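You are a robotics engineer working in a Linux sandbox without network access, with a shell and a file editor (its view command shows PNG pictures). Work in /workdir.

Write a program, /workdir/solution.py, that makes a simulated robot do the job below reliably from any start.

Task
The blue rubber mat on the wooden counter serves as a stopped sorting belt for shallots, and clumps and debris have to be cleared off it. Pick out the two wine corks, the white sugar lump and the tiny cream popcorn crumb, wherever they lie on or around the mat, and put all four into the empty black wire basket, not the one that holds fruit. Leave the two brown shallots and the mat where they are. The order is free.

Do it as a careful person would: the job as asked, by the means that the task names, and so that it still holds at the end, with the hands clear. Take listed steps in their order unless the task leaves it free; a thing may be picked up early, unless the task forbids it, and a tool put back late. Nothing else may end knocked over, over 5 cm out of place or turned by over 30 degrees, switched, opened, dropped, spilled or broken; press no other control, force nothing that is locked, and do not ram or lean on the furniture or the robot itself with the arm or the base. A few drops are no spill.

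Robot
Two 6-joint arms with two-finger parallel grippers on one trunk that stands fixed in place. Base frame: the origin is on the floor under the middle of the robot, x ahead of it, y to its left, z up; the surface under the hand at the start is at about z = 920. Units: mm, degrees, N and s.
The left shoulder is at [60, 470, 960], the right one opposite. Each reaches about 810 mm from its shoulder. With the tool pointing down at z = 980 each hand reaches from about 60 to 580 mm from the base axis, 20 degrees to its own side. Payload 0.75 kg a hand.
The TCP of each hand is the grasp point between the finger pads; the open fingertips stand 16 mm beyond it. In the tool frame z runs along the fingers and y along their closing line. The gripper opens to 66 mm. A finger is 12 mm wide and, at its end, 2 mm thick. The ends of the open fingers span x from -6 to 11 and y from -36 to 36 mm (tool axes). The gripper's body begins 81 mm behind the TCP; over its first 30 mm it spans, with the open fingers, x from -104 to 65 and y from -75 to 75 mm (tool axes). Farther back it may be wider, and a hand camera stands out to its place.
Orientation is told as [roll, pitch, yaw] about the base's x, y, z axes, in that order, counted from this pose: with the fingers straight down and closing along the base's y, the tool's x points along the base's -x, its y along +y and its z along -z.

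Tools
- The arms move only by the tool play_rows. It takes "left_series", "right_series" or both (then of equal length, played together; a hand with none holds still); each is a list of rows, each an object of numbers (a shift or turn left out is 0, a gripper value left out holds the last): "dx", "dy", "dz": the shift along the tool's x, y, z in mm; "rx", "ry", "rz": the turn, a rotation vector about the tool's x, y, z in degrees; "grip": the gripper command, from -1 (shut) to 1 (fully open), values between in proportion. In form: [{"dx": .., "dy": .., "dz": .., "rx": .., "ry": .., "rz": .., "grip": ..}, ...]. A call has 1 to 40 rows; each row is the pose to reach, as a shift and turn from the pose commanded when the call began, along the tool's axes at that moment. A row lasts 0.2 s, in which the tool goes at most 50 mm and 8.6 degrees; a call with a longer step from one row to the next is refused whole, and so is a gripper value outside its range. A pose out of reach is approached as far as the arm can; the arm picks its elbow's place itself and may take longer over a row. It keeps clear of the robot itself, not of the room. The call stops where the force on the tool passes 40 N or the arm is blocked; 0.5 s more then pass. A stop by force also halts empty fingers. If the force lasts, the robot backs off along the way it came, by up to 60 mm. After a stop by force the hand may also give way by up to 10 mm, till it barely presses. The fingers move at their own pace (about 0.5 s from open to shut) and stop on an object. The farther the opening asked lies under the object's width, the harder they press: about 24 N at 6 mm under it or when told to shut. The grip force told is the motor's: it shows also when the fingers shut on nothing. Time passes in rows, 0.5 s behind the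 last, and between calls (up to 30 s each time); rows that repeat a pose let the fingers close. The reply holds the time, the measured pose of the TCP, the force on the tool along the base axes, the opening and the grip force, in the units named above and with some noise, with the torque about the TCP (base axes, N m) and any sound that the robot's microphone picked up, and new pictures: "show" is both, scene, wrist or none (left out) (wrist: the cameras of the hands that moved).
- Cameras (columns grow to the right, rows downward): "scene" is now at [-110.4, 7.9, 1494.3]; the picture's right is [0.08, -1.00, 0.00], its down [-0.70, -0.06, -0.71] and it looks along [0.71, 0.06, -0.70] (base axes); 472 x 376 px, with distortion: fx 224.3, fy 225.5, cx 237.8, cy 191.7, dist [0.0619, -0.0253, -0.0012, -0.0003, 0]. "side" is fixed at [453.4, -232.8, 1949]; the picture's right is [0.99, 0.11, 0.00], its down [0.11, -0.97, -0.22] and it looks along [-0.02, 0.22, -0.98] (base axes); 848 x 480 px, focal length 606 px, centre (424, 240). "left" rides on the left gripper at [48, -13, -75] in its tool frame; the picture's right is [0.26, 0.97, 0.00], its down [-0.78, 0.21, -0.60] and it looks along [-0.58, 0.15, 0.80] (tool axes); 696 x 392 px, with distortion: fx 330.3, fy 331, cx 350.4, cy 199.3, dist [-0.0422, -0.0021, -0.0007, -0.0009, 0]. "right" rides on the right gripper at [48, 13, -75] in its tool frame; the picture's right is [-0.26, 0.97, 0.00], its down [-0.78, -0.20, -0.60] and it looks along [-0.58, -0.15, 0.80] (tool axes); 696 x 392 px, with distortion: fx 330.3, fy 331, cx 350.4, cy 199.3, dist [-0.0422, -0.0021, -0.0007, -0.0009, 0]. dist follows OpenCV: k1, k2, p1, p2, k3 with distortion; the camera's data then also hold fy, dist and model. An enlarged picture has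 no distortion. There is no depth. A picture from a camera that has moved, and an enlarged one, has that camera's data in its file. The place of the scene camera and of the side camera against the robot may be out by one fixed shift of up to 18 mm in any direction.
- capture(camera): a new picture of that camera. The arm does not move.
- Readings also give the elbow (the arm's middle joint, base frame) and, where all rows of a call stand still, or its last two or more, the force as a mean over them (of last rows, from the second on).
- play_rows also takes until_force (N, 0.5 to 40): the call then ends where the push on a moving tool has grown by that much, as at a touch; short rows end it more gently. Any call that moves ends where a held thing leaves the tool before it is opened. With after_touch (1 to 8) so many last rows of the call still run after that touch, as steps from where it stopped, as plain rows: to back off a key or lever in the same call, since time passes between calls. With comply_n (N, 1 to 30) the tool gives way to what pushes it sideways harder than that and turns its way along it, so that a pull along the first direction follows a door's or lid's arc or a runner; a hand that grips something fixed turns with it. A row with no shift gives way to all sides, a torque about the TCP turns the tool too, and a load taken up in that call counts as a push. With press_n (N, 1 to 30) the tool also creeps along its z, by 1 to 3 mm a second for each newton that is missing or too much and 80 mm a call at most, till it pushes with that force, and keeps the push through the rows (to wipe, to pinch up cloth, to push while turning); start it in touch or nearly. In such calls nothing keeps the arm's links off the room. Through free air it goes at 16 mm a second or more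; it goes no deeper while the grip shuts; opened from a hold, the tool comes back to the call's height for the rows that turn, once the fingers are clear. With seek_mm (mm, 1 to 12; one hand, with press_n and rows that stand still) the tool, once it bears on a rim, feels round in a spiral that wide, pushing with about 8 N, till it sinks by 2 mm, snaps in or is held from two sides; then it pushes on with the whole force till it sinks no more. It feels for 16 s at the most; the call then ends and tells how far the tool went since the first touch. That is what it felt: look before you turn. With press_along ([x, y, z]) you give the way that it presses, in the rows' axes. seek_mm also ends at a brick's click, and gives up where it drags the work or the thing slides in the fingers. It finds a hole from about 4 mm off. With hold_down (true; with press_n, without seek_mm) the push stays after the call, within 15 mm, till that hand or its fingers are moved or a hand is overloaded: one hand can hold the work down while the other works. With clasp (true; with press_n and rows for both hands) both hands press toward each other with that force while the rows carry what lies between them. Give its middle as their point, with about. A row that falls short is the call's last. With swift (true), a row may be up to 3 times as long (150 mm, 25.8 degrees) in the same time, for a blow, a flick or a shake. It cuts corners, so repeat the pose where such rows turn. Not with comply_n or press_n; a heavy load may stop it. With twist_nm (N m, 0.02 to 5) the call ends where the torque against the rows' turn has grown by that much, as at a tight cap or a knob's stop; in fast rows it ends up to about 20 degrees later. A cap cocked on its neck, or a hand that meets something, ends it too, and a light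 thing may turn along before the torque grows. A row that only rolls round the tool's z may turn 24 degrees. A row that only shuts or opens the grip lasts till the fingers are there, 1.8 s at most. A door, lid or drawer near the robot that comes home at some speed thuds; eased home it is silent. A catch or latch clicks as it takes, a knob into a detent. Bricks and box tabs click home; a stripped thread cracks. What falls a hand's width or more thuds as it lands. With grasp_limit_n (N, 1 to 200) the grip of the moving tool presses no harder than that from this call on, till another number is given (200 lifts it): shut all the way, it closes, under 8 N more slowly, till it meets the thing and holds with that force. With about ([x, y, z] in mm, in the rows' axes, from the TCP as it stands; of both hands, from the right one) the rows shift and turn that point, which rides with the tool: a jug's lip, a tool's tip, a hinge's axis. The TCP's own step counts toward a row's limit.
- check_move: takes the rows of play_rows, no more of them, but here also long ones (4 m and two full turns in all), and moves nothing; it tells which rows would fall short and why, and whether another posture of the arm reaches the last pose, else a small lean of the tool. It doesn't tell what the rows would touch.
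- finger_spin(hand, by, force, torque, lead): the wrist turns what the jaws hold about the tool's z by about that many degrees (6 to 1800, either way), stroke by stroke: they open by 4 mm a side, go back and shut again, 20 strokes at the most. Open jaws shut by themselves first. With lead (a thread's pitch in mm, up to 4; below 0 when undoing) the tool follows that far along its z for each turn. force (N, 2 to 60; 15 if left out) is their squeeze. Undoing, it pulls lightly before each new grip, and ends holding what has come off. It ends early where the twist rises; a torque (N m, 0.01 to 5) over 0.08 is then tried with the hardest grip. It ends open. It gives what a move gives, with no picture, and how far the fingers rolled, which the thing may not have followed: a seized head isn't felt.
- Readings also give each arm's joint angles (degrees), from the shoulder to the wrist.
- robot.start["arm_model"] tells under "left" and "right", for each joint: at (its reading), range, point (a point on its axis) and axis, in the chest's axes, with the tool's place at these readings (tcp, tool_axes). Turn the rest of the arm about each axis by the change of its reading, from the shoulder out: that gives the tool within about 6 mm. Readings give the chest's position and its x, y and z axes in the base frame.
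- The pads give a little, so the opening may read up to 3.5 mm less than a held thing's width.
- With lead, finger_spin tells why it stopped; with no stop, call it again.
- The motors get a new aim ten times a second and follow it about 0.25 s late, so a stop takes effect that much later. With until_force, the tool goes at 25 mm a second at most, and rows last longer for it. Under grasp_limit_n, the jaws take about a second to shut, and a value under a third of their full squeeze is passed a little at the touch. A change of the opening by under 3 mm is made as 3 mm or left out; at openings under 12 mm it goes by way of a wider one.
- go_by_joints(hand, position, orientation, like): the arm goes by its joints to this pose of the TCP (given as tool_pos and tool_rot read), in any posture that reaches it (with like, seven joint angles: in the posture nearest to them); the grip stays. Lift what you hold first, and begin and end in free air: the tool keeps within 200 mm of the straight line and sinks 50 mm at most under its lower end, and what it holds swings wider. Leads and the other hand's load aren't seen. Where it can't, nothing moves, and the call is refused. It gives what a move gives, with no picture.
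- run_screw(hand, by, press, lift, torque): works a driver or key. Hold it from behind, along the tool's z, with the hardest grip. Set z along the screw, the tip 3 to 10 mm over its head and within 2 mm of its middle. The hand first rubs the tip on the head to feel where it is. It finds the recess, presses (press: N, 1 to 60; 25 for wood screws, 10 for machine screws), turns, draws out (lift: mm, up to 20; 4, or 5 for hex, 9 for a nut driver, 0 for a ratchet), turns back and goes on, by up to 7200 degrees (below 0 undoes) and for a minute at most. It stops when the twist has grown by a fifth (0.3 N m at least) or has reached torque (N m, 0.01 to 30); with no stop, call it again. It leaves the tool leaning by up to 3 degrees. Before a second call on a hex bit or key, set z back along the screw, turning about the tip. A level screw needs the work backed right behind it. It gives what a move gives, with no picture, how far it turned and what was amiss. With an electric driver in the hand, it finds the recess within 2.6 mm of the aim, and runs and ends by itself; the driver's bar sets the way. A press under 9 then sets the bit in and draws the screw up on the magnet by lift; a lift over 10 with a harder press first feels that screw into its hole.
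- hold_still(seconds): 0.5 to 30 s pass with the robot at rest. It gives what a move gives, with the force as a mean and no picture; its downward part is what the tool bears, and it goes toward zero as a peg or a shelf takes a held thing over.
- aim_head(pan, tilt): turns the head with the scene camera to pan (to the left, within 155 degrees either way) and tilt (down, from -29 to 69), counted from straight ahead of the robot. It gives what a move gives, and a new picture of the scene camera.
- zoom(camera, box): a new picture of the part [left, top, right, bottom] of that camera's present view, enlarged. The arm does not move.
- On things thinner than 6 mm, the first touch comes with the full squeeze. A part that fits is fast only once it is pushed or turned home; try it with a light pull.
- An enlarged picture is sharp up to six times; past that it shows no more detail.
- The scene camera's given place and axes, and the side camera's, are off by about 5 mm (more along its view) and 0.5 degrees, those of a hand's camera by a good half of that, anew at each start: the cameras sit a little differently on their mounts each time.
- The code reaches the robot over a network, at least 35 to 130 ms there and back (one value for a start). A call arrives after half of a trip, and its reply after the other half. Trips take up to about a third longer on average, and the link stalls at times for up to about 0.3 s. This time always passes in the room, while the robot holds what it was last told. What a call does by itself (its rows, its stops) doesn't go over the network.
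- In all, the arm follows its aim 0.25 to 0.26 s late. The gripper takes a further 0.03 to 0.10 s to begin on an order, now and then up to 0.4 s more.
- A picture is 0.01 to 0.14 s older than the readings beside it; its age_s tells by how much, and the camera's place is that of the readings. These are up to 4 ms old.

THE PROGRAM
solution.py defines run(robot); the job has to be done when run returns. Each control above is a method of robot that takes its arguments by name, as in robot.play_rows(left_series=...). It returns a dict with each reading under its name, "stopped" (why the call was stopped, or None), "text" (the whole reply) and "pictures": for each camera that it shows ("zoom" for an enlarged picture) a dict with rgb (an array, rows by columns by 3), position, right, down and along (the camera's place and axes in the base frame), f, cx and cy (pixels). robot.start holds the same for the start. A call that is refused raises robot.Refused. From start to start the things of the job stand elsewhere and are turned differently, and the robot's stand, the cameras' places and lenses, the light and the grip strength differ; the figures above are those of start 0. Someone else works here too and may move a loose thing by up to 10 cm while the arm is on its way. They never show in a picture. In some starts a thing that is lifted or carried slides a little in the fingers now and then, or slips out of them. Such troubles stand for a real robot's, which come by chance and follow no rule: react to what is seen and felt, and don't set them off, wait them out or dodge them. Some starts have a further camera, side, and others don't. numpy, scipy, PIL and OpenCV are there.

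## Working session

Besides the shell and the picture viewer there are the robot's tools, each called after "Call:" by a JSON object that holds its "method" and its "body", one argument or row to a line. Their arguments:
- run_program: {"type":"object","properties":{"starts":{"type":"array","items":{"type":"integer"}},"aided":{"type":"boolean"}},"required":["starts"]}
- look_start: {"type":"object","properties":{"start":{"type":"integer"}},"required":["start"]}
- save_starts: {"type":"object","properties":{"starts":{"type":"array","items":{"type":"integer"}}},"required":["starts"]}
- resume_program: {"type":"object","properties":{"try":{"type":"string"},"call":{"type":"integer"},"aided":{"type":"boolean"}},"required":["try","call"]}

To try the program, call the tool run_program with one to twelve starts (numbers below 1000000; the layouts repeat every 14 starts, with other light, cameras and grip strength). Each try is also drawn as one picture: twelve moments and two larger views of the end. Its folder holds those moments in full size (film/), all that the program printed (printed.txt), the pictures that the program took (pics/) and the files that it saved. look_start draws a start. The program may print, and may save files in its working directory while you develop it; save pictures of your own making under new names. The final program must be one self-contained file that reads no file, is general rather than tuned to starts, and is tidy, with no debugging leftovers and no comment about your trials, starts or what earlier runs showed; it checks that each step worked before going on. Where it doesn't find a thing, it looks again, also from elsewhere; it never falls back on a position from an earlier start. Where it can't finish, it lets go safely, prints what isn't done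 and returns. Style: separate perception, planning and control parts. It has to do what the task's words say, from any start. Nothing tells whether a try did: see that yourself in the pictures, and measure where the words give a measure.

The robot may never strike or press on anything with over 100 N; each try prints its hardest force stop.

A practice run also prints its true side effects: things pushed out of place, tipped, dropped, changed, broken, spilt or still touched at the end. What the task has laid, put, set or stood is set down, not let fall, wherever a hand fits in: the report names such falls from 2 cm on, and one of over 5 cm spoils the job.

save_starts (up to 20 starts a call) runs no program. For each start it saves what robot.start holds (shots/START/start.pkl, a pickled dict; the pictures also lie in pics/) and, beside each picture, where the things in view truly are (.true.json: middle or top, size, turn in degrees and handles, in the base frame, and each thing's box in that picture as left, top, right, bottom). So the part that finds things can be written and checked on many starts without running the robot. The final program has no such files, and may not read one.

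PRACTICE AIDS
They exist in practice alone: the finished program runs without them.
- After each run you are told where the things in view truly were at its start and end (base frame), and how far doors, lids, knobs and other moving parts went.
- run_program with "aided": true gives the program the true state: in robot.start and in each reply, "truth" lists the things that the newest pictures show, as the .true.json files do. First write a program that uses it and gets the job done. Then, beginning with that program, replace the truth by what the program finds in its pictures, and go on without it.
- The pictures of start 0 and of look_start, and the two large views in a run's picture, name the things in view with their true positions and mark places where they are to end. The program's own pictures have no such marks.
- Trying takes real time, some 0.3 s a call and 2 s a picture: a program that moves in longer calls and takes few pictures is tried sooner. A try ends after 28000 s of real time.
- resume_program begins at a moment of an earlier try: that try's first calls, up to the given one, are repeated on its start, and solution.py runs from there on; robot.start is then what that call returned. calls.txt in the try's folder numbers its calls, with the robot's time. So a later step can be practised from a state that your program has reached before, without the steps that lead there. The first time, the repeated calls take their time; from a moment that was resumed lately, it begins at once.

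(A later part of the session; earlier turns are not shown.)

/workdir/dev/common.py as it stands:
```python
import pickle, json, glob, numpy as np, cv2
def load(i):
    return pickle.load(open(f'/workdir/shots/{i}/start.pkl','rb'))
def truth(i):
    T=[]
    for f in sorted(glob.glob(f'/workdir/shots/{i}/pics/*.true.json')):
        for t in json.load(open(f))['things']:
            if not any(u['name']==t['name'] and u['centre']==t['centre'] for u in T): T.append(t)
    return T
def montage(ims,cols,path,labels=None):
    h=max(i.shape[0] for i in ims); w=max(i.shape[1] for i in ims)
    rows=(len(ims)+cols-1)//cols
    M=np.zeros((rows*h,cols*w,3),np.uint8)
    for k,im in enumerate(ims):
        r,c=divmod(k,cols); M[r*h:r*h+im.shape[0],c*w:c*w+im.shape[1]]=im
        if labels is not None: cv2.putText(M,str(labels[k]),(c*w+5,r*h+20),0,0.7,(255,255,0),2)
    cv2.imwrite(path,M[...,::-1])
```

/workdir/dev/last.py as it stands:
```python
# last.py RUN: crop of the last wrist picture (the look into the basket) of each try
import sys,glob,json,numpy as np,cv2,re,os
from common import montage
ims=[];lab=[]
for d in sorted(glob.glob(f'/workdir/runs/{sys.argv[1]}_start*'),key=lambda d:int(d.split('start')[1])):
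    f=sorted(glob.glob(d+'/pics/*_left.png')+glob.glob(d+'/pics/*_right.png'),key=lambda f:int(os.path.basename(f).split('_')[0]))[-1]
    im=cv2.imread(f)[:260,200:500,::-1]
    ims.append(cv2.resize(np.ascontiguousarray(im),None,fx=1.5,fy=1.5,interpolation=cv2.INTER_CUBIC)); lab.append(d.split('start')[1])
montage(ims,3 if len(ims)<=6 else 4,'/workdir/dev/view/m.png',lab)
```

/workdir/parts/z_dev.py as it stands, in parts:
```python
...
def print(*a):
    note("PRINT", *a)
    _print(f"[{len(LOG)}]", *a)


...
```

Call:
{"method": "run_program", "body": {
  "starts": [112,113,114,115,116,117,118,119,120,121,122,123]
}}

```text
start 112: the program ran to its end; ended at 429 s after 247 calls; force stops 0; side effects: none; picture: runs/025_start112/film.png
truly, at the start (base frame, mm): wine cork middle [330.0, 129.0, 944.0], turned -112.0 degrees; mesh basket middle [508.0, -125.0, 973.0], turned 87.0 degrees; wine cork middle [569.0, 147.0, 944.0], turned -166.0 degrees; popcorn crumb middle [367.0, 99.0, 928.0], turned 31.0 degrees; sugar lump middle [385.0, 190.0, 929.0], turned 48.0 degrees; apple middle [481.0, -426.0, 956.0], turned -95.0 degrees; shallot middle [341.0, 277.0, 937.0], turned -90.0 degrees; fruit basket middle [530.0, -435.0, 988.0], turned -90.0 degrees; apple middle [522.0, -491.0, 957.0], turned -87.0 degrees; apple middle [539.0, -384.0, 959.0], turned -72.0 degrees; drying mat middle [420.0, 175.0, 921.0], turned -90.0 degrees; orange middle [584.0, -443.0, 961.0], turned -91.0 degrees; shallot middle [544.0, 281.0, 936.0], turned -90.0 degrees
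truly, at the end (base frame, mm): wine cork middle [483.0, -155.0, 945.0], turned -173.0 degrees; mesh basket middle [508.0, -125.0, 973.0], turned 87.0 degrees; wine cork middle [491.0, -99.0, 945.0], turned -169.0 degrees; popcorn crumb middle [530.0, -104.0, 929.0], turned 37.0 degrees; sugar lump middle [531.0, -143.0, 930.0], turned -50.0 degrees; apple middle [481.0, -426.0, 956.0], turned -95.0 degrees; shallot middle [341.0, 277.0, 937.0], turned -90.0 degrees; fruit basket middle [530.0, -435.0, 988.0], turned -90.0 degrees; apple middle [522.0, -491.0, 957.0], turned -87.0 degrees; apple middle [539.0, -384.0, 959.0], turned -72.0 degrees; orange middle [584.0, -443.0, 961.0], turned -91.0 degrees; shallot middle [544.0, 281.0, 936.0], turned -90.0 degrees; drying mat middle [420.0, 175.0, 921.0], turned -90.0 degrees
truly, parts that move: peninsula cabinet top drawer slides from 0 (shut) to 434 (open) mm: 0 at the start, 0 to 0 on the way, 0 at the end
Setback: no sure hold of the popcorn crumb, with the fingers 14 mm apart.
Setback: no sure hold of the popcorn crumb, with the fingers 14 mm apart.
Done: both corks, the sugar lump and the popcorn crumb are in the basket.

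start 113: the program ran to its end; ended at 445 s after 256 calls; force stops 0; side effects: none; picture: runs/025_start113/film.png
truly, at the start (base frame, mm): wine cork middle [392.0, 209.0, 944.0], turned 3.0 degrees; mesh basket middle [560.0, -102.0, 973.0], turned -90.0 degrees; wine cork middle [635.0, 243.0, 944.0], turned -170.0 degrees; popcorn crumb middle [379.0, 145.0, 928.0], turned -158.0 degrees; sugar lump middle [535.0, 141.0, 929.0], turned -24.0 degrees; shallot middle [421.0, 305.0, 937.0], turned -90.0 degrees; apple middle [561.0, -398.0, 956.0], turned -95.0 degrees; drying mat middle [500.0, 203.0, 921.0], turned -90.0 degrees; apple middle [602.0, -463.0, 957.0], turned -87.0 degrees; fruit basket middle [610.0, -407.0, 988.0], turned -90.0 degrees; apple middle [619.0, -356.0, 959.0], turned -72.0 degrees; orange middle [664.0, -415.0, 961.0], turned -91.0 degrees; shallot middle [624.0, 309.0, 936.0], turned -90.0 degrees
truly, at the end (base frame, mm): wine cork middle [546.0, -127.0, 945.0], turned -58.0 degrees; mesh basket middle [560.0, -102.0, 973.0], turned -90.0 degrees; wine cork middle [604.0, -90.0, 945.0], turned 152.0 degrees; popcorn crumb middle [577.0, -118.0, 929.0], turned -151.0 degrees; sugar lump middle [562.0, -74.0, 930.0], turned -53.0 degrees; shallot middle [421.0, 305.0, 937.0], turned -90.0 degrees; apple middle [561.0, -398.0, 956.0], turned -95.0 degrees; apple middle [602.0, -463.0, 957.0], turned -87.0 degrees; fruit basket middle [610.0, -407.0, 988.0], turned -90.0 degrees; apple middle [619.0, -356.0, 959.0], turned -72.0 degrees; drying mat middle [500.0, 203.0, 921.0], turned -90.0 degrees
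Setback: no sure hold of the popcorn crumb, with the fingers 14 mm apart.
Done: both corks, the sugar lump and the popcorn crumb are in the basket.

start 114: the program ran to its end; ended at 389 s after 225 calls; force stops 1, the hardest at 40 N; side effects: none; picture: runs/025_start114/film.png
truly, at the start (base frame, mm): wine cork middle [462.0, 19.0, 944.0], turned -151.0 degrees; mesh basket middle [695.0, -166.0, 973.0], turned -93.0 degrees; wine cork middle [568.0, 128.0, 944.0], turned 25.0 degrees; popcorn crumb middle [463.0, 173.0, 928.0], turned 152.0 degrees; sugar lump middle [666.0, 183.0, 929.0], turned 115.0 degrees; shallot middle [546.0, 227.0, 937.0], turned -90.0 degrees; apple middle [686.0, -476.0, 956.0], turned -95.0 degrees
truly, at the end (base frame, mm): wine cork middle [732.0, -199.0, 945.0], turned 164.0 degrees; mesh basket middle [695.0, -166.0, 973.0], turned -93.0 degrees; wine cork middle [683.0, -151.0, 935.0], turned -29.0 degrees; sugar lump middle [717.0, -168.0, 930.0], turned 105.0 degrees; shallot middle [546.0, 227.0, 937.0], turned -90.0 degrees
truly, parts that move: peninsula cabinet top drawer slides from 0 (shut) to 434 (open) mm: 0 at the start, 0 to 0 on the way, 0 at the end
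Done: both corks, the sugar lump and the popcorn crumb are in the basket.

start 115: the program ran to its end; ended at 534 s after 311 calls; force stops 0; side effects: none; picture: runs/025_start115/film.png
truly, at the start (base frame, mm): wine cork middle [592.0, 56.0, 944.0], turned -19.0 degrees; mesh basket middle [600.0, -108.0, 973.0], turned -178.0 degrees; wine cork middle [541.0, 195.0, 944.0], turned -65.0 degrees; popcorn crumb middle [487.0, 204.0, 928.0], turned 158.0 degrees; sugar lump middle [534.0, 80.0, 929.0], turned -13.0 degrees; shallot middle [500.0, 277.0, 937.0], turned -90.0 degrees; apple middle [640.0, -426.0, 956.0], turned -95.0 degrees; fruit basket middle [689.0, -435.0, 988.0], turned -90.0 degrees; apple middle [681.0, -491.0, 957.0], turned -87.0 degrees
truly, at the end (base frame, mm): wine cork middle [596.0, -79.0, 945.0], turned -31.0 degrees; mesh basket middle [600.0, -108.0, 973.0], turned -178.0 degrees; wine cork middle [597.0, -140.0, 945.0], turned -120.0 degrees; popcorn crumb middle [649.0, -102.0, 929.0], turned 130.0 degrees; sugar lump middle [624.0, -113.0, 930.0], turned -60.0 degrees; shallot middle [500.0, 277.0, 937.0], turned -90.0 degrees; apple middle [640.0, -426.0, 956.0], turned -95.0 degrees
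truly, parts that move: peninsula cabinet top drawer slides from 0 (shut) to 434 (open) mm: 0 at the start, 0 to 0 on the way, 0 at the end
Setback: no sure hold of the sugar lump, with the fingers 0 mm apart.
Setback: no sure hold of the popcorn crumb, with the fingers 14 mm apart.
Done: both corks, the sugar lump and the popcorn crumb are in the basket.

start 116: the program ran to its end; ended at 348 s after 190 calls; force stops 0; side effects: none; picture: runs/025_start116/film.png
truly, at the start (base frame, mm): wine cork middle [422.0, 86.0, 944.0], turned -72.0 degrees; mesh basket middle [403.0, -115.0, 973.0], turned 173.0 degrees; wine cork middle [464.0, 128.0, 944.0], turned 57.0 degrees; popcorn crumb middle [382.0, 150.0, 928.0], turned 87.0 degrees; sugar lump middle [381.0, 218.0, 929.0], turned -152.0 degrees; apple middle [492.0, -426.0, 956.0], turned -95.0 degrees; shallot middle [352.0, 277.0, 937.0], turned -90.0 degrees; fruit basket middle [541.0, -435.0, 988.0], turned -90.0 degrees; apple middle [533.0, -491.0, 957.0], turned -87.0 degrees; drying mat middle [431.0, 175.0, 921.0], turned -90.0 degrees; apple middle [550.0, -384.0, 959.0], turned -72.0 degrees; orange middle [595.0, -443.0, 961.0], turned -91.0 degrees; shallot middle [555.0, 281.0, 936.0], turned -90.0 degrees
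truly, at the end (base frame, mm): wine cork middle [429.0, -97.0, 945.0], turned -82.0 degrees; mesh basket middle [403.0, -115.0, 973.0], turned 173.0 degrees; wine cork middle [379.0, -99.0, 945.0], turned 80.0 degrees; popcorn crumb middle [433.0, -128.0, 929.0], turned 37.0 degrees; sugar lump middle [402.0, -149.0, 930.0], turned -152.0 degrees; apple middle [492.0, -426.0, 956.0], turned -95.0 degrees; shallot middle [352.0, 277.0, 937.0], turned -90.0 degrees; fruit basket middle [541.0, -435.0, 988.0], turned -90.0 degrees; apple middle [533.0, -491.0, 957.0], turned -87.0 degrees; apple middle [550.0, -384.0, 959.0], turned -72.0 degrees; orange middle [595.0, -443.0, 961.0], turned -91.0 degrees; drying mat middle [431.0, 175.0, 921.0], turned -90.0 degrees; shallot middle [555.0, 281.0, 936.0], turned -90.0 degrees
truly, parts that move: peninsula cabinet top drawer slides from 0 (shut) to 434 (open) mm: 0 at the start, 0 to 0 on the way, 0 at the end
Setback: no sure hold of the popcorn crumb, with the fingers 0 mm apart.
Done: both corks, the sugar lump and the popcorn crumb are in the basket.

start 117: the program ran to its end; ended at 453 s after 257 calls; force stops 0; side effects: none; picture: runs/025_start117/film.png
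truly, at the start (base frame, mm): wine cork middle [485.0, 278.0, 944.0], turned -133.0 degrees; mesh basket middle [602.0, -30.0, 973.0], turned -90.0 degrees; wine cork middle [618.0, 129.0, 944.0], turned -7.0 degrees; popcorn crumb middle [573.0, 224.0, 928.0], turned -141.0 degrees; sugar lump middle [574.0, 134.0, 929.0], turned -104.0 degrees; shallot middle [463.0, 377.0, 937.0], turned -90.0 degrees; apple middle [603.0, -326.0, 956.0], turned -95.0 degrees; drying mat middle [542.0, 275.0, 921.0], turned -90.0 degrees; apple middle [644.0, -391.0, 957.0], turned -87.0 degrees; fruit basket middle [652.0, -335.0, 988.0], turned -90.0 degrees
truly, at the end (base frame, mm): wine cork middle [530.0, -42.0, 945.0], turned -173.0 degrees; mesh basket middle [554.0, -59.0, 973.0], turned -91.0 degrees; wine cork middle [585.0, -80.0, 945.0], turned -70.0 degrees; popcorn crumb middle [563.0, -84.0, 929.0], turned -167.0 degrees; sugar lump middle [574.0, -43.0, 930.0], turned -142.0 degrees; shallot middle [463.0, 377.0, 937.0], turned -90.0 degrees; drying mat middle [542.0, 275.0, 921.0], turned -90.0 degrees; apple middle [603.0, -326.0, 956.0], turned -95.0 degrees; apple middle [644.0, -391.0, 957.0], turned -87.0 degrees
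truly, parts that move: peninsula cabinet top drawer slides from 0 (shut) to 434 (open) mm: 0 at the start, 0 to 0 on the way, 0 at the end
Done: both corks, the sugar lump and the popcorn crumb are in the basket.

start 118: the program ran to its end; ended at 297 s after 173 calls; force stops 0; side effects: none; picture: runs/025_start118/film.png
truly, at the start (base frame, mm): wine cork middle [390.0, -14.0, 944.0], turned 160.0 degrees; mesh basket middle [559.0, -213.0, 973.0], turned 93.0 degrees; wine cork middle [630.0, 74.0, 944.0], turned -38.0 degrees; popcorn crumb middle [411.0, 39.0, 928.0], turned 79.0 degrees; sugar lump middle [434.0, -12.0, 929.0], turned -143.0 degrees; apple middle [593.0, -526.0, 956.0], turned -95.0 degrees; fruit basket middle [642.0, -535.0, 988.0], turned -90.0 degrees; shallot middle [453.0, 177.0, 937.0], turned -90.0 degrees; apple middle [651.0, -484.0, 959.0], turned -72.0 degrees; apple middle [634.0, -591.0, 957.0], turned -87.0 degrees
truly, at the end (base frame, mm): wine cork middle [507.0, -231.0, 945.0], turned 139.0 degrees; mesh basket middle [522.0, -256.0, 973.0], turned 93.0 degrees; wine cork middle [481.0, -268.0, 945.0], turned -78.0 degrees; popcorn crumb middle [548.0, -248.0, 929.0], turned 26.0 degrees; sugar lump middle [526.0, -282.0, 930.0], turned -119.0 degrees; apple middle [593.0, -526.0, 956.0], turned -95.0 degrees; shallot middle [453.0, 177.0, 937.0], turned -90.0 degrees; fruit basket middle [642.0, -535.0, 988.0], turned -90.0 degrees; apple middle [651.0, -484.0, 959.0], turned -72.0 degrees; apple middle [634.0, -591.0, 957.0], turned -87.0 degrees
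truly, parts that move: peninsula cabinet top drawer slides from 0 (shut) to 434 (open) mm: 0 at the start, 0 to 0 on the way, 0 at the end
Done: both corks, the sugar lump and the popcorn crumb are in the basket.

start 119: the program ran to its end; ended at 487 s after 272 calls; force stops 0; side effects: none; picture: runs/025_start119/film.png
truly, at the start (base frame, mm): wine cork middle [489.0, 131.0, 944.0], turned 27.0 degrees; mesh basket middle [509.0, -112.0, 973.0], turned 173.0 degrees; wine cork middle [542.0, 151.0, 944.0], turned -77.0 degrees; popcorn crumb middle [360.0, 220.0, 928.0], turned -164.0 degrees; sugar lump middle [433.0, 208.0, 929.0], turned 87.0 degrees; shallot middle [383.0, 277.0, 937.0], turned -90.0 degrees; apple middle [523.0, -426.0, 956.0], turned -95.0 degrees; fruit basket middle [572.0, -435.0, 988.0], turned -90.0 degrees; apple middle [564.0, -491.0, 957.0], turned -87.0 degrees; drying mat middle [462.0, 175.0, 921.0], turned -90.0 degrees; apple middle [581.0, -384.0, 959.0], turned -72.0 degrees; orange middle [626.0, -443.0, 961.0], turned -91.0 degrees; shallot middle [586.0, 281.0, 936.0], turned -90.0 degrees
truly, at the end (base frame, mm): wine cork middle [492.0, -88.0, 945.0], turned -54.0 degrees; mesh basket middle [509.0, -112.0, 973.0], turned 173.0 degrees; wine cork middle [487.0, -143.0, 945.0], turned 173.0 degrees; sugar lump middle [532.0, -95.0, 930.0], turned 37.0 degrees; shallot middle [383.0, 277.0, 937.0], turned -90.0 degrees; apple middle [523.0, -426.0, 956.0], turned -95.0 degrees; fruit basket middle [572.0, -435.0, 988.0], turned -90.0 degrees; apple middle [564.0, -491.0, 957.0], turned -87.0 degrees; apple middle [581.0, -384.0, 959.0], turned -72.0 degrees; orange middle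 [626.0, -443.0, 961.0], turned -91.0 degrees; drying mat middle [462.0, 175.0, 921.0], turned -90.0 degrees; shallot middle [586.0, 281.0, 936.0], turned -90.0 degrees
truly, parts that move: peninsula cabinet top drawer slides from 0 (shut) to 434 (open) mm: 0 at the start, 0 to 0 on the way, 0 at the end
Setback: no sure hold of the popcorn crumb, with the fingers 0 mm apart.
Setback: no sure hold of the popcorn crumb, with the fingers 0 mm apart.
Done: both corks, the sugar lump and the popcorn crumb are in the basket.

start 120: the program ran to its end; ended at 446 s after 252 calls; force stops 0; side effects: none; picture: runs/025_start120/film.png
truly, at the start (base frame, mm): wine cork middle [428.0, 76.0, 944.0], turned -148.0 degrees; mesh basket middle [655.0, -80.0, 973.0], turned -90.0 degrees; wine cork middle [600.0, 210.0, 944.0], turned 41.0 degrees; popcorn crumb middle [496.0, 248.0, 928.0], turned -78.0 degrees; sugar lump middle [678.0, 117.0, 929.0], turned 11.0 degrees; shallot middle [516.0, 327.0, 937.0], turned -90.0 degrees; apple middle [656.0, -376.0, 956.0], turned -95.0 degrees; drying mat middle [595.0, 225.0, 921.0], turned -90.0 degrees; apple middle [697.0, -441.0, 957.0], turned -87.0 degrees; fruit basket middle [705.0, -385.0, 988.0], turned -90.0 degrees
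truly, at the end (base frame, mm): wine cork middle [689.0, -89.0, 945.0], turned -178.0 degrees; mesh basket middle [655.0, -80.0, 973.0], turned -90.0 degrees; wine cork middle [660.0, -32.0, 947.0], turned 13.0 degrees; popcorn crumb middle [653.0, -77.0, 929.0], turned -26.0 degrees; sugar lump middle [666.0, -54.0, 930.0], turned -50.0 degrees; shallot middle [516.0, 327.0, 937.0], turned -90.0 degrees
truly, parts that move: peninsula cabinet top drawer slides from 0 (shut) to 434 (open) mm: 0 at the start, 0 to 0 on the way, 0 at the end
Setback: no sure hold of the popcorn crumb, with the fingers 0 mm apart.
Setback: no sure hold of the popcorn crumb, with the fingers 14 mm apart.
Done: both corks, the sugar lump and the popcorn crumb are in the basket.

start 121: the program ran to its end; ended at 426 s after 244 calls; force stops 0; side effects: none; picture: runs/025_start121/film.png
truly, at the start (base frame, mm): wine cork middle [400.0, 52.0, 944.0], turned -90.0 degrees; mesh basket middle [610.0, -213.0, 973.0], turned -90.0 degrees; wine cork middle [496.0, 55.0, 944.0], turned -94.0 degrees; sugar lump middle [514.0, 107.0, 929.0], turned -16.0 degrees; apple middle [611.0, -509.0, 956.0], turned -95.0 degrees; shallot middle [471.0, 194.0, 937.0], turned -90.0 degrees; fruit basket middle [660.0, -518.0, 988.0], turned -90.0 degrees; apple middle [652.0, -574.0, 957.0], turned -87.0 degrees; apple middle [669.0, -467.0, 959.0], turned -72.0 degrees
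truly, at the end (base frame, mm): wine cork middle [571.0, -201.0, 945.0], turned -107.0 degrees; mesh basket middle [610.0, -213.0, 973.0], turned -90.0 degrees; wine cork middle [604.0, -242.0, 945.0], turned -135.0 degrees; sugar lump middle [606.0, -188.0, 930.0], turned 26.0 degrees; apple middle [611.0, -509.0, 956.0], turned -95.0 degrees; shallot middle [471.0, 194.0, 937.0], turned -90.0 degrees; fruit basket middle [660.0, -518.0, 988.0], turned -90.0 degrees
Setback: no sure hold of the popcorn crumb, with the fingers 14 mm apart.
Setback: no sure hold of the popcorn crumb, with the fingers 0 mm apart.
Setback: no sure hold of the popcorn crumb, with the fingers 15 mm apart.
Done: both corks, the sugar lump and the popcorn crumb are in the basket.

start 122: the program ran to its end; ended at 348 s after 197 calls; force stops 0; side effects: none; picture: runs/025_start122/film.png
truly, at the start (base frame, mm): wine cork middle [437.0, 69.0, 944.0], turned 123.0 degrees; mesh basket middle [516.0, -180.0, 973.0], turned -90.0 degrees; wine cork middle [575.0, 10.0, 944.0], turned 83.0 degrees; popcorn crumb middle [401.0, 77.0, 928.0], turned 131.0 degrees; sugar lump middle [491.0, 171.0, 929.0], turned 170.0 degrees; apple middle [517.0, -476.0, 956.0], turned -95.0 degrees; fruit basket middle [566.0, -485.0, 988.0], turned -90.0 degrees; apple middle [558.0, -541.0, 957.0], turned -87.0 degrees; shallot middle [377.0, 227.0, 937.0], turned -90.0 degrees; apple middle [575.0, -434.0, 959.0], turned -72.0 degrees; orange middle [620.0, -493.0, 961.0], turned -91.0 degrees; shallot middle [580.0, 231.0, 936.0], turned -90.0 degrees; drying mat middle [456.0, 125.0, 921.0], turned -90.0 degrees
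truly, at the end (base frame, mm): wine cork middle [483.0, -194.0, 945.0], turned 69.0 degrees; mesh basket middle [516.0, -180.0, 973.0], turned -90.0 degrees; wine cork middle [533.0, -205.0, 945.0], turned 48.0 degrees; popcorn crumb middle [537.0, -168.0, 929.0], turned 124.0 degrees; sugar lump middle [501.0, -155.0, 930.0], turned 121.0 degrees; apple middle [517.0, -476.0, 956.0], turned -95.0 degrees; fruit basket middle [566.0, -485.0, 988.0], turned -90.0 degrees; shallot middle [377.0, 227.0, 937.0], turned -90.0 degrees; apple middle [558.0, -541.0, 957.0], turned -87.0 degrees; apple middle [575.0, -434.0, 959.0], turned -72.0 degrees; orange middle [620.0, -493.0, 961.0], turned -91.0 degrees
truly, parts that move: peninsula cabinet top drawer slides from 0 (shut) to 434 (open) mm: 0 at the start, 0 to 0 on the way, 0 at the end
Done: both corks, the sugar lump and the popcorn crumb are in the basket.

start 123: the program ran to its end; ended at 374 s after 213 calls; force stops 0; side effects: none; picture: runs/025_start123/film.png
truly, at the start (base frame, mm): wine cork middle [298.0, 46.0, 944.0], turned -126.0 degrees; mesh basket middle [520.0, -130.0, 973.0], turned -90.0 degrees; wine cork middle [413.0, 137.0, 944.0], turned -174.0 degrees; popcorn crumb middle [503.0, 172.0, 928.0], turned -117.0 degrees; sugar lump middle [359.0, 136.0, 929.0], turned 100.0 degrees; apple middle [521.0, -426.0, 956.0], turned -95.0 degrees; shallot middle [381.0, 277.0, 937.0], turned -90.0 degrees; fruit basket middle [570.0, -435.0, 988.0], turned -90.0 degrees; apple middle [562.0, -491.0, 957.0], turned -87.0 degrees; apple middle [579.0, -384.0, 959.0], turned -72.0 degrees; orange middle [624.0, -443.0, 961.0], turned -91.0 degrees; shallot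 middle [584.0, 281.0, 936.0], turned -90.0 degrees; drying mat middle [460.0, 175.0, 921.0], turned -90.0 degrees
truly, at the end (base frame, mm): wine cork middle [540.0, -153.0, 945.0], turned -148.0 degrees; mesh basket middle [520.0, -130.0, 973.0], turned -90.0 degrees; wine cork middle [533.0, -89.0, 945.0], turned 175.0 degrees; popcorn crumb middle [545.0, -113.0, 929.0], turned -141.0 degrees; sugar lump middle [506.0, -111.0, 930.0], turned 43.0 degrees; shallot middle [381.0, 277.0, 937.0], turned -90.0 degrees; apple middle [521.0, -426.0, 956.0], turned -95.0 degrees; fruit basket middle [570.0, -435.0, 988.0], turned -90.0 degrees; apple middle [562.0, -491.0, 957.0], turned -87.0 degrees; apple middle [579.0, -384.0, 959.0], turned -72.0 degrees; orange middle [624.0, -443.0, 961.0], turned -91.0 degrees; drying mat middle [460.0, 175.0, 921.0], turned -90.0 degrees; shallot middle [584.0, 281.0, 936.0], turned -90.0 degrees
truly, parts that move: peninsula cabinet top drawer slides from 0 (shut) to 434 (open) mm: 0 at the start, 0 to 0 on the way, 0 at the end
Setback: no sure hold of the popcorn crumb, with the fingers 14 mm apart.
Done: both corks, the sugar lump and the popcorn crumb are in the basket.
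```

```bash
cd /workdir/dev; python3 last.py 025
```

```text
(no output)
```

View /workdir/dev/view/m.png

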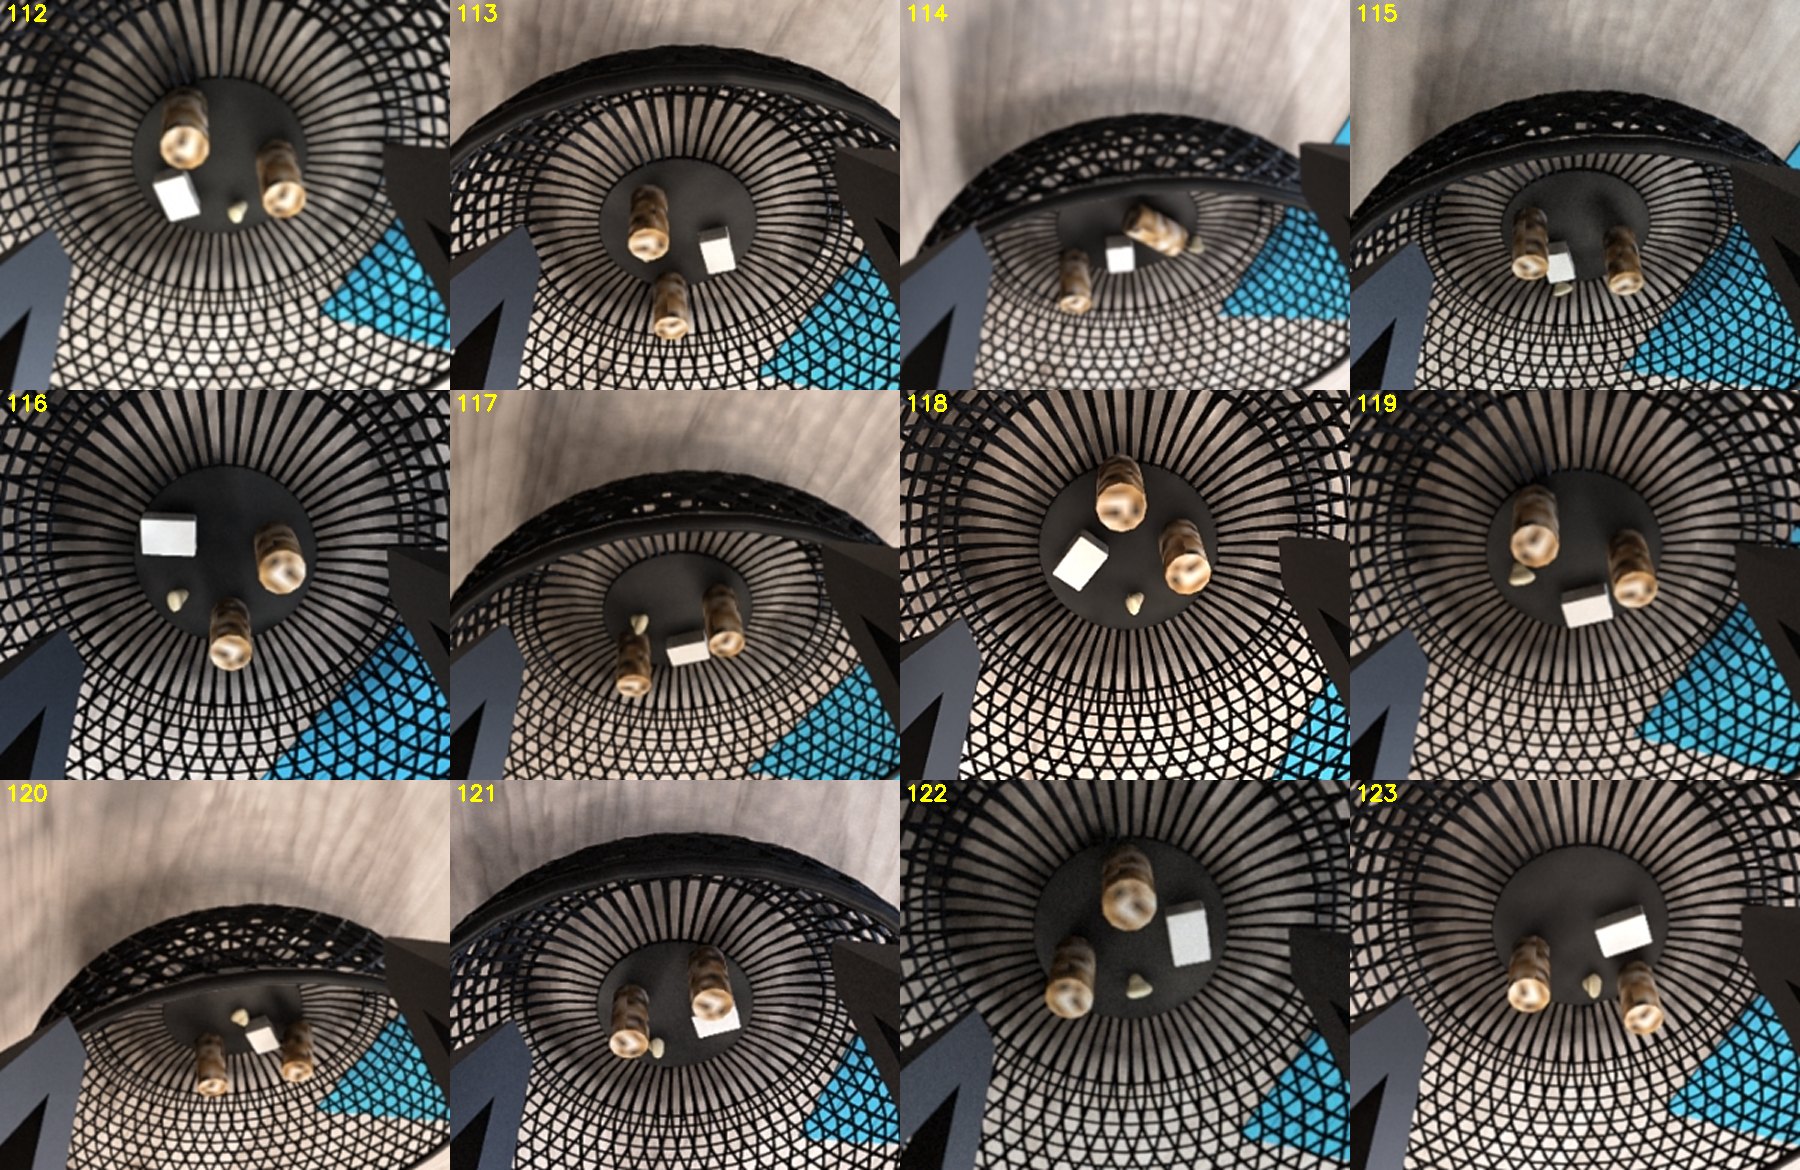

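```bash
cd /workdir; head -5 runs/025_start119/calls.txt | cut -c1-200; for s in 116 119 120 121 115; do echo == $s; grep -n "grasp_limit" runs/025_start$s/calls.txt | cut -c1-160; done; ls runs/025_start119/pics/*.png | xargs -n1 basename | tr '\n' ' '
```

```text
1 2.8 s play_rows
2 3.9 s aim_head
3 4.1 s zoom
4 4.5 s zoom
5 4.8 s zoom
== 116
== 119
== 120
== 121
== 115
000_left.png 000_right.png 000_scene.png 000_side.png 002_scene.png 003_zoom.png 004_zoom.png 005_zoom.png 006_zoom.png 010_left.png 014_left.png 018_left.png 021_left.png 025_left.png 029_left.png 032_zoom.png 033_zoom.png 037_right.png 040_right.png 044_right.png 047_right.png 051_right.png 055_right.png 058_zoom.png 059_zoom.png 061_zoom.png 065_left.png 075_zoom.png 077_zoom.png 086_zoom.png 087_zoom.png 090_zoom.png 093_right.png 104_zoom.png 107_zoom.png 115_zoom.png 118_right.png 120_zoom.png 121_zoom.png 124_zoom.png 127_left.png 135_zoom.png 138_zoom.png 145_zoom.png 146_zoom.png 148_zoom.png 151_right.png 164_zoom.png 165_zoom.png 168_zoom.png 171_right.png 183_zoom.png 184_zoom.png 187_zoom.png 190_right.png 198_zoom.png 200_zoom.png 207_zoom.png 209_right.png 211_zoom.png 212_zoom.png 214_zoom.png 218_left.png 225_zoom.png 227_zoom.png 234_zoom.png 235_zoom.png 237_zoom.png 241_right.png 248_zoom.png 250_zoom.png 257_zoom.png 259_right.png 261_zoom.png 262_zoom.png 265_zoom.png 268_left.png 275_zoom.png 277_zoom.png 285_zoom.png 286_zoom.png 288_zoom.png 291_right.png 300_zoom.png 302_zoom.png 309_zoom.png 311_right.png 313_zoom.png 314_zoom.png 
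```

```bash
cd /workdir; python3 - <<'E'
import glob,os,cv2,numpy as np,sys
sys.path.insert(0,'dev')
from common import montage
d='runs/025_start119/pics/'
fs=['121_zoom','127_left','146_zoom','151_right','165_zoom','171_right','184_zoom','190_right']
ims=[]
for f in fs:
    im=cv2.imread(d+f+'.png')[...,::-1]
    if 'zoom' in f: im=cv2.resize(np.ascontiguousarray(im),(640,int(640*im.shape[0]/im.shape[1])))[:400]
    else: im=np.ascontiguousarray(im[:, 28:668])
    o=np.zeros((400,640,3),np.uint8); o[:im.shape[0],:im.shape[1]]=im; ims.append(o)
montage(ims,2,'/workdir/dev/view/m.png',fs)
E
sed -n 144,200p runs/025_start119/calls.txt | tr '\n' ';'
```

```text
144 253.3 s play_rows;145 254.5 s play_rows;146 256.0 s play_rows;147 257.4 s play_rows;148 260.4 s play_rows;149 261.9 s play_rows;150 264.3 s play_rows;151 269.0 s play_rows;152 269.1 s zoom;153 269.5 s zoom;154 274.8 s play_rows;155 274.9 s zoom;156 277.3 s play_rows;157 278.5 s hold_still;158 278.8 s capture;159 280.3 s play_rows;160 283.1 s play_rows;161 284.5 s play_rows;162 287.6 s play_rows;163 290.0 s play_rows;164 294.4 s play_rows;165 294.5 s zoom;166 296.8 s play_rows;167 296.9 s zoom;168 300.2 s play_rows;169 301.8 s play_rows;170 303.3 s play_rows;171 307.3 s play_rows;172 309.9 s play_rows;173 310.1 s zoom;174 311.5 s hold_still;175 311.6 s capture;176 315.4 s play_rows;177 315.6 s zoom;178 316.0 s zoom;179 321.4 s play_rows;180 321.5 s zoom;181 323.6 s play_rows;182 324.8 s hold_still;183 324.9 s capture;184 326.3 s play_rows;185 329.2 s play_rows;186 330.6 s play_rows;187 333.3 s play_rows;188 335.8 s play_rows;189 338.5 s play_rows;190 338.6 s zoom;191 340.3 s play_rows;192 340.4 s zoom;193 342.7 s play_rows;194 344.2 s play_rows;195 346.0 s play_rows;196 348.5 s play_rows;197 352.9 s play_rows;198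 353.0 s zoom;199 353.4 s zoom;200 359.6 s play_rows;
```

View /workdir/dev/view/m.png

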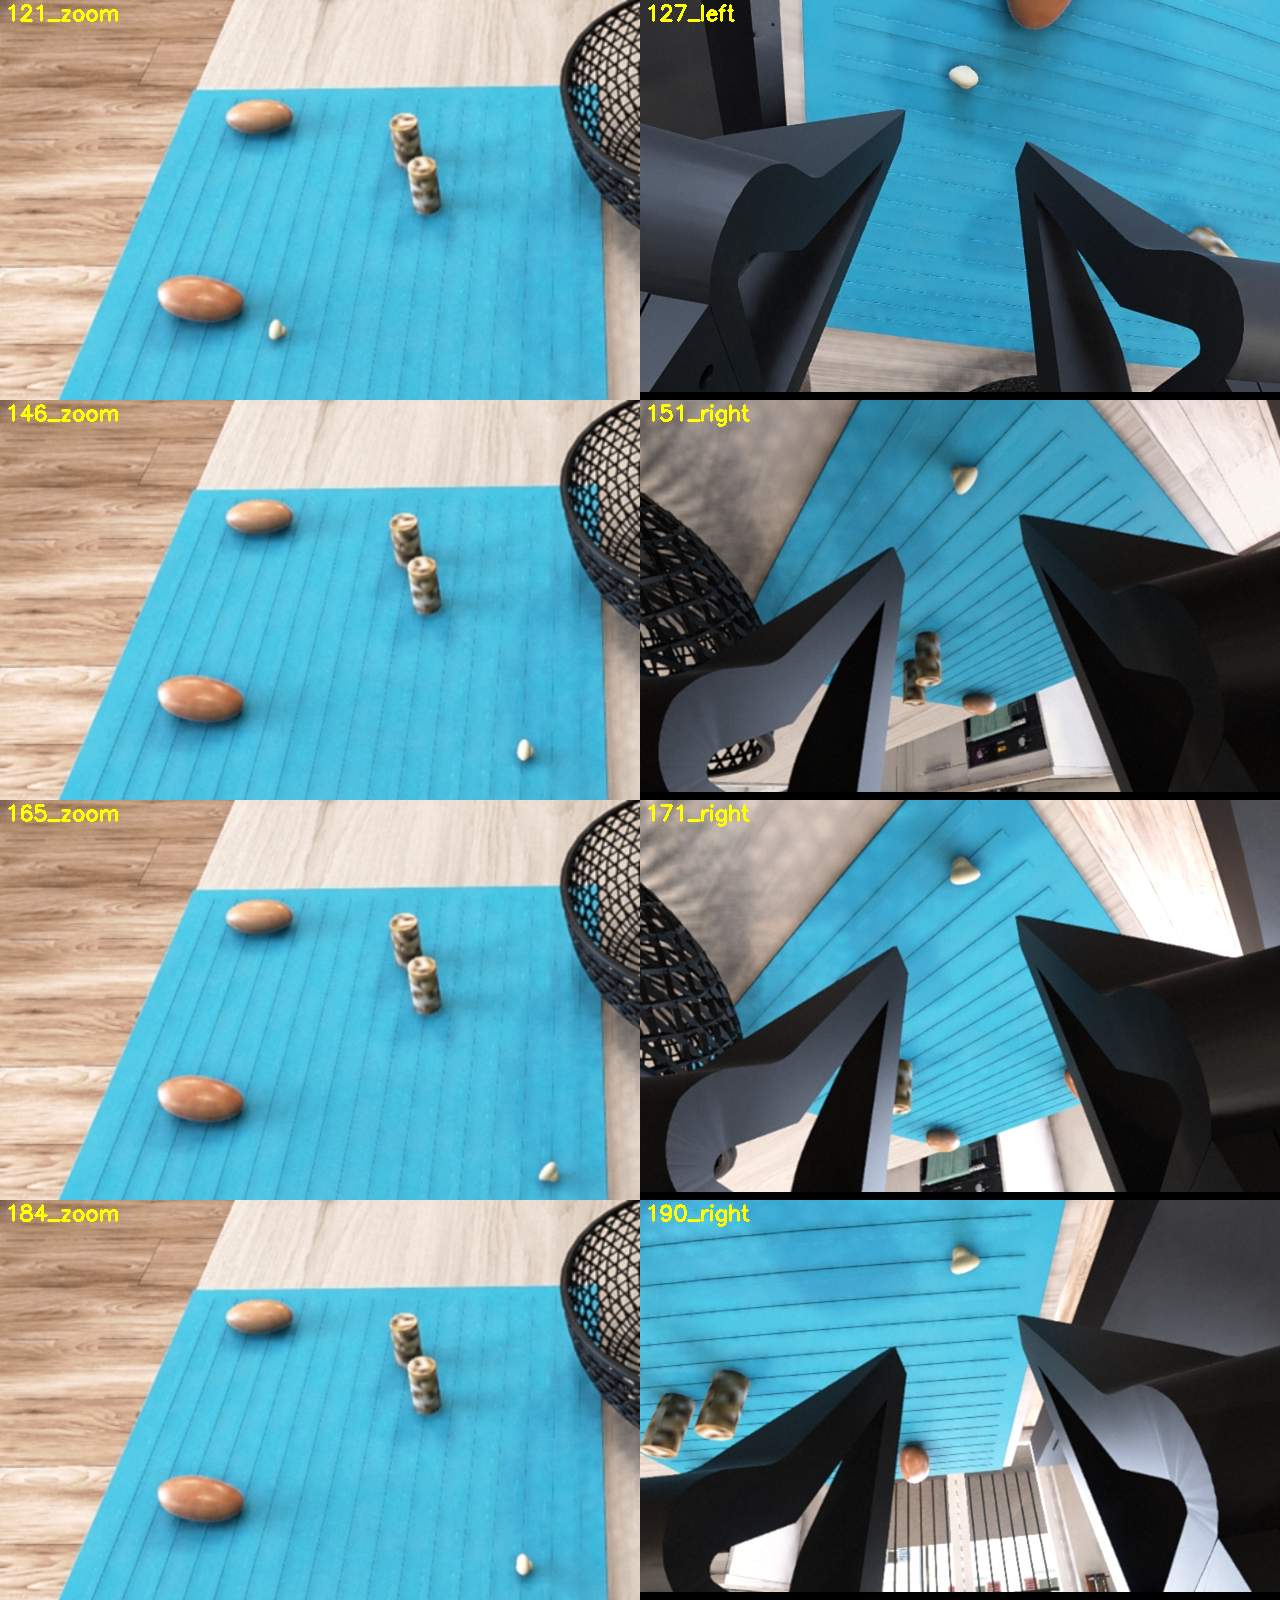

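```bash
cd /workdir; for r in 017 018 019 023 024 025; do n=$(ls -d runs/${r}_start* 2>/dev/null | wc -l); echo "run $r: $n tries"; cat runs/${r}_start*/printed.txt 2>/dev/null | grep -o "Setback.*" | sort | uniq -c; done; grep -h -B14 -A6 "crumb, with the fingers 0 mm" runs/02[34]_start*/log.txt | grep -v follow | cut -c1-170 | head -70
```

```text
run 017: 6 tries
      1 Setback: no sure hold of the popcorn crumb, with the fingers 14 mm apart.
      1 Setback: no sure hold of the popcorn crumb, with the fingers 15 mm apart.
run 018: 1 tries
run 019: 12 tries
      1 Setback: no sure hold of the popcorn crumb, with the fingers 0 mm apart.
      2 Setback: no sure hold of the popcorn crumb, with the fingers 14 mm apart.
      2 Setback: no sure hold of the popcorn crumb, with the fingers 15 mm apart.
run 023: 10 tries
      1 Setback: no sure hold of the cork, with the fingers 0 mm apart.
      5 Setback: no sure hold of the popcorn crumb, with the fingers 14 mm apart.
      1 Setback: no sure hold of the popcorn crumb, with the fingers 15 mm apart.
      1 Setback: no sure hold of the popcorn crumb, with the fingers 24 mm apart.
      3 Setback: no sure hold of the sugar lump, with the fingers 0 mm apart.
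      1 Setback: something holds the right hand back from the sugar lump.
run 024: 12 tries
      5 Setback: no sure hold of the popcorn crumb, with the fingers 14 mm apart.
      1 Setback: something holds the left hand back from the cork.
      1 Setback: something holds the right hand back from the sugar lump.
run 025: 12 tries
      5 Setback: no sure hold of the popcorn crumb, with the fingers 0 mm apart.
      7 Setback: no sure hold of the popcorn crumb, with the fingers 14 mm apart.
      1 Setback: no sure hold of the popcorn crumb, with the fingers 15 mm apart.
      1 Setback: no sure hold of the sugar lump, with the fingers 0 mm apart.
```

```bash
cd /workdir; for s in 116 120 121; do echo == $s; ls runs/025_start$s/pics/*.png | xargs -n1 basename | tr '\n' ' ' | cut -c350-; echo; done
```

```text
== 116
5_left.png 077_zoom.png 078_zoom.png 081_zoom.png 084_left.png 094_zoom.png 096_zoom.png 107_zoom.png 109_right.png 111_zoom.png 112_zoom.png 115_zoom.png 118_left.png 128_zoom.png 130_zoom.png 138_zoom.png 141_right.png 143_zoom.png 144_zoom.png 146_zoom.png 150_left.png 158_zoom.png 160_zoom.png 168_zoom.png 170_right.png 173_zoom.png 174_zoom.png 176_zoom.png 179_left.png 187_zoom.png 189_zoom.png 196_zoom.png 197_zoom.png 199_zoom.png 202_right.png 210_zoom.png 212_zoom.png 219_zoom.png 221_right.png 223_zoom.png 224_zoom.png 

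== 120
5_right.png 076_zoom.png 078_zoom.png 086_zoom.png 088_right.png 091_zoom.png 092_zoom.png 094_zoom.png 098_left.png 111_zoom.png 113_zoom.png 121_zoom.png 122_zoom.png 124_zoom.png 128_right.png 140_zoom.png 142_zoom.png 151_zoom.png 153_right.png 156_zoom.png 157_zoom.png 159_zoom.png 162_left.png 173_zoom.png 174_zoom.png 176_zoom.png 179_left.png 188_zoom.png 189_zoom.png 192_zoom.png 195_left.png 204_zoom.png 206_zoom.png 213_zoom.png 214_zoom.png 216_zoom.png 219_right.png 228_zoom.png 230_zoom.png 237_zoom.png 239_right.png 241_zoom.png 242_zoom.png 245_zoom.png 248_left.png 255_zoom.png 257_zoom.png 264_zoom.png 265_zoom.png 267_zoom.png 270_right.png 278_zoom.png 280_zoom.png 287_zoom.png 289_right.png 291_zoom.png 292_zoom.png 

== 121
4_left.png 075_zoom.png 076_zoom.png 079_zoom.png 082_left.png 093_zoom.png 094_zoom.png 096_zoom.png 100_left.png 111_zoom.png 112_zoom.png 115_zoom.png 118_left.png 130_zoom.png 132_zoom.png 139_zoom.png 140_zoom.png 143_zoom.png 146_right.png 158_zoom.png 160_zoom.png 167_zoom.png 169_right.png 171_zoom.png 172_zoom.png 175_zoom.png 178_left.png 188_zoom.png 190_zoom.png 198_zoom.png 199_zoom.png 201_zoom.png 204_right.png 214_zoom.png 217_zoom.png 224_zoom.png 226_right.png 229_zoom.png 230_zoom.png 232_zoom.png 235_right.png 243_zoom.png 245_zoom.png 252_zoom.png 254_right.png 256_zoom.png 257_zoom.png 259_zoom.png 262_right.png 270_zoom.png 272_zoom.png 279_zoom.png 281_right.png 283_zoom.png 284_zoom.png 
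```

```bash
cd /workdir; python3 - <<'E'
import glob,os,cv2,numpy as np,sys
sys.path.insert(0,'dev')
from common import montage
sets=[(116,['059_zoom','065_left','078_zoom','084_left']),(120,['157_zoom','162_left','174_zoom','179_left']),(120,['174_zoom','179_left','189_zoom','195_left']),(121,['076_zoom','082_left','094_zoom','100_left'])]
ims=[];lab=[]
for s,fs in sets:
  for f in fs:
    p=f'runs/025_start{s}/pics/{f}.png'
    if not os.path.exists(p): print('missing',p, sorted(os.listdir(os.path.dirname(p)))[40:60]); ims.append(np.zeros((330,480,3),np.uint8)); lab.append(''); continue
    im=cv2.imread(p)[...,::-1]
    if 'zoom' in f: im=cv2.resize(np.ascontiguousarray(im),(480,int(480*im.shape[0]/im.shape[1])))[-330:]
    else: im=np.ascontiguousarray(im[:330, 108:588])
    o=np.zeros((330,480,3),np.uint8); o[:im.shape[0],:im.shape[1]]=im; ims.append(o); lab.append(f'{s} {f}')
montage(ims,4,'/workdir/dev/view/m.png',lab)
E
```

```text
(no output)
```

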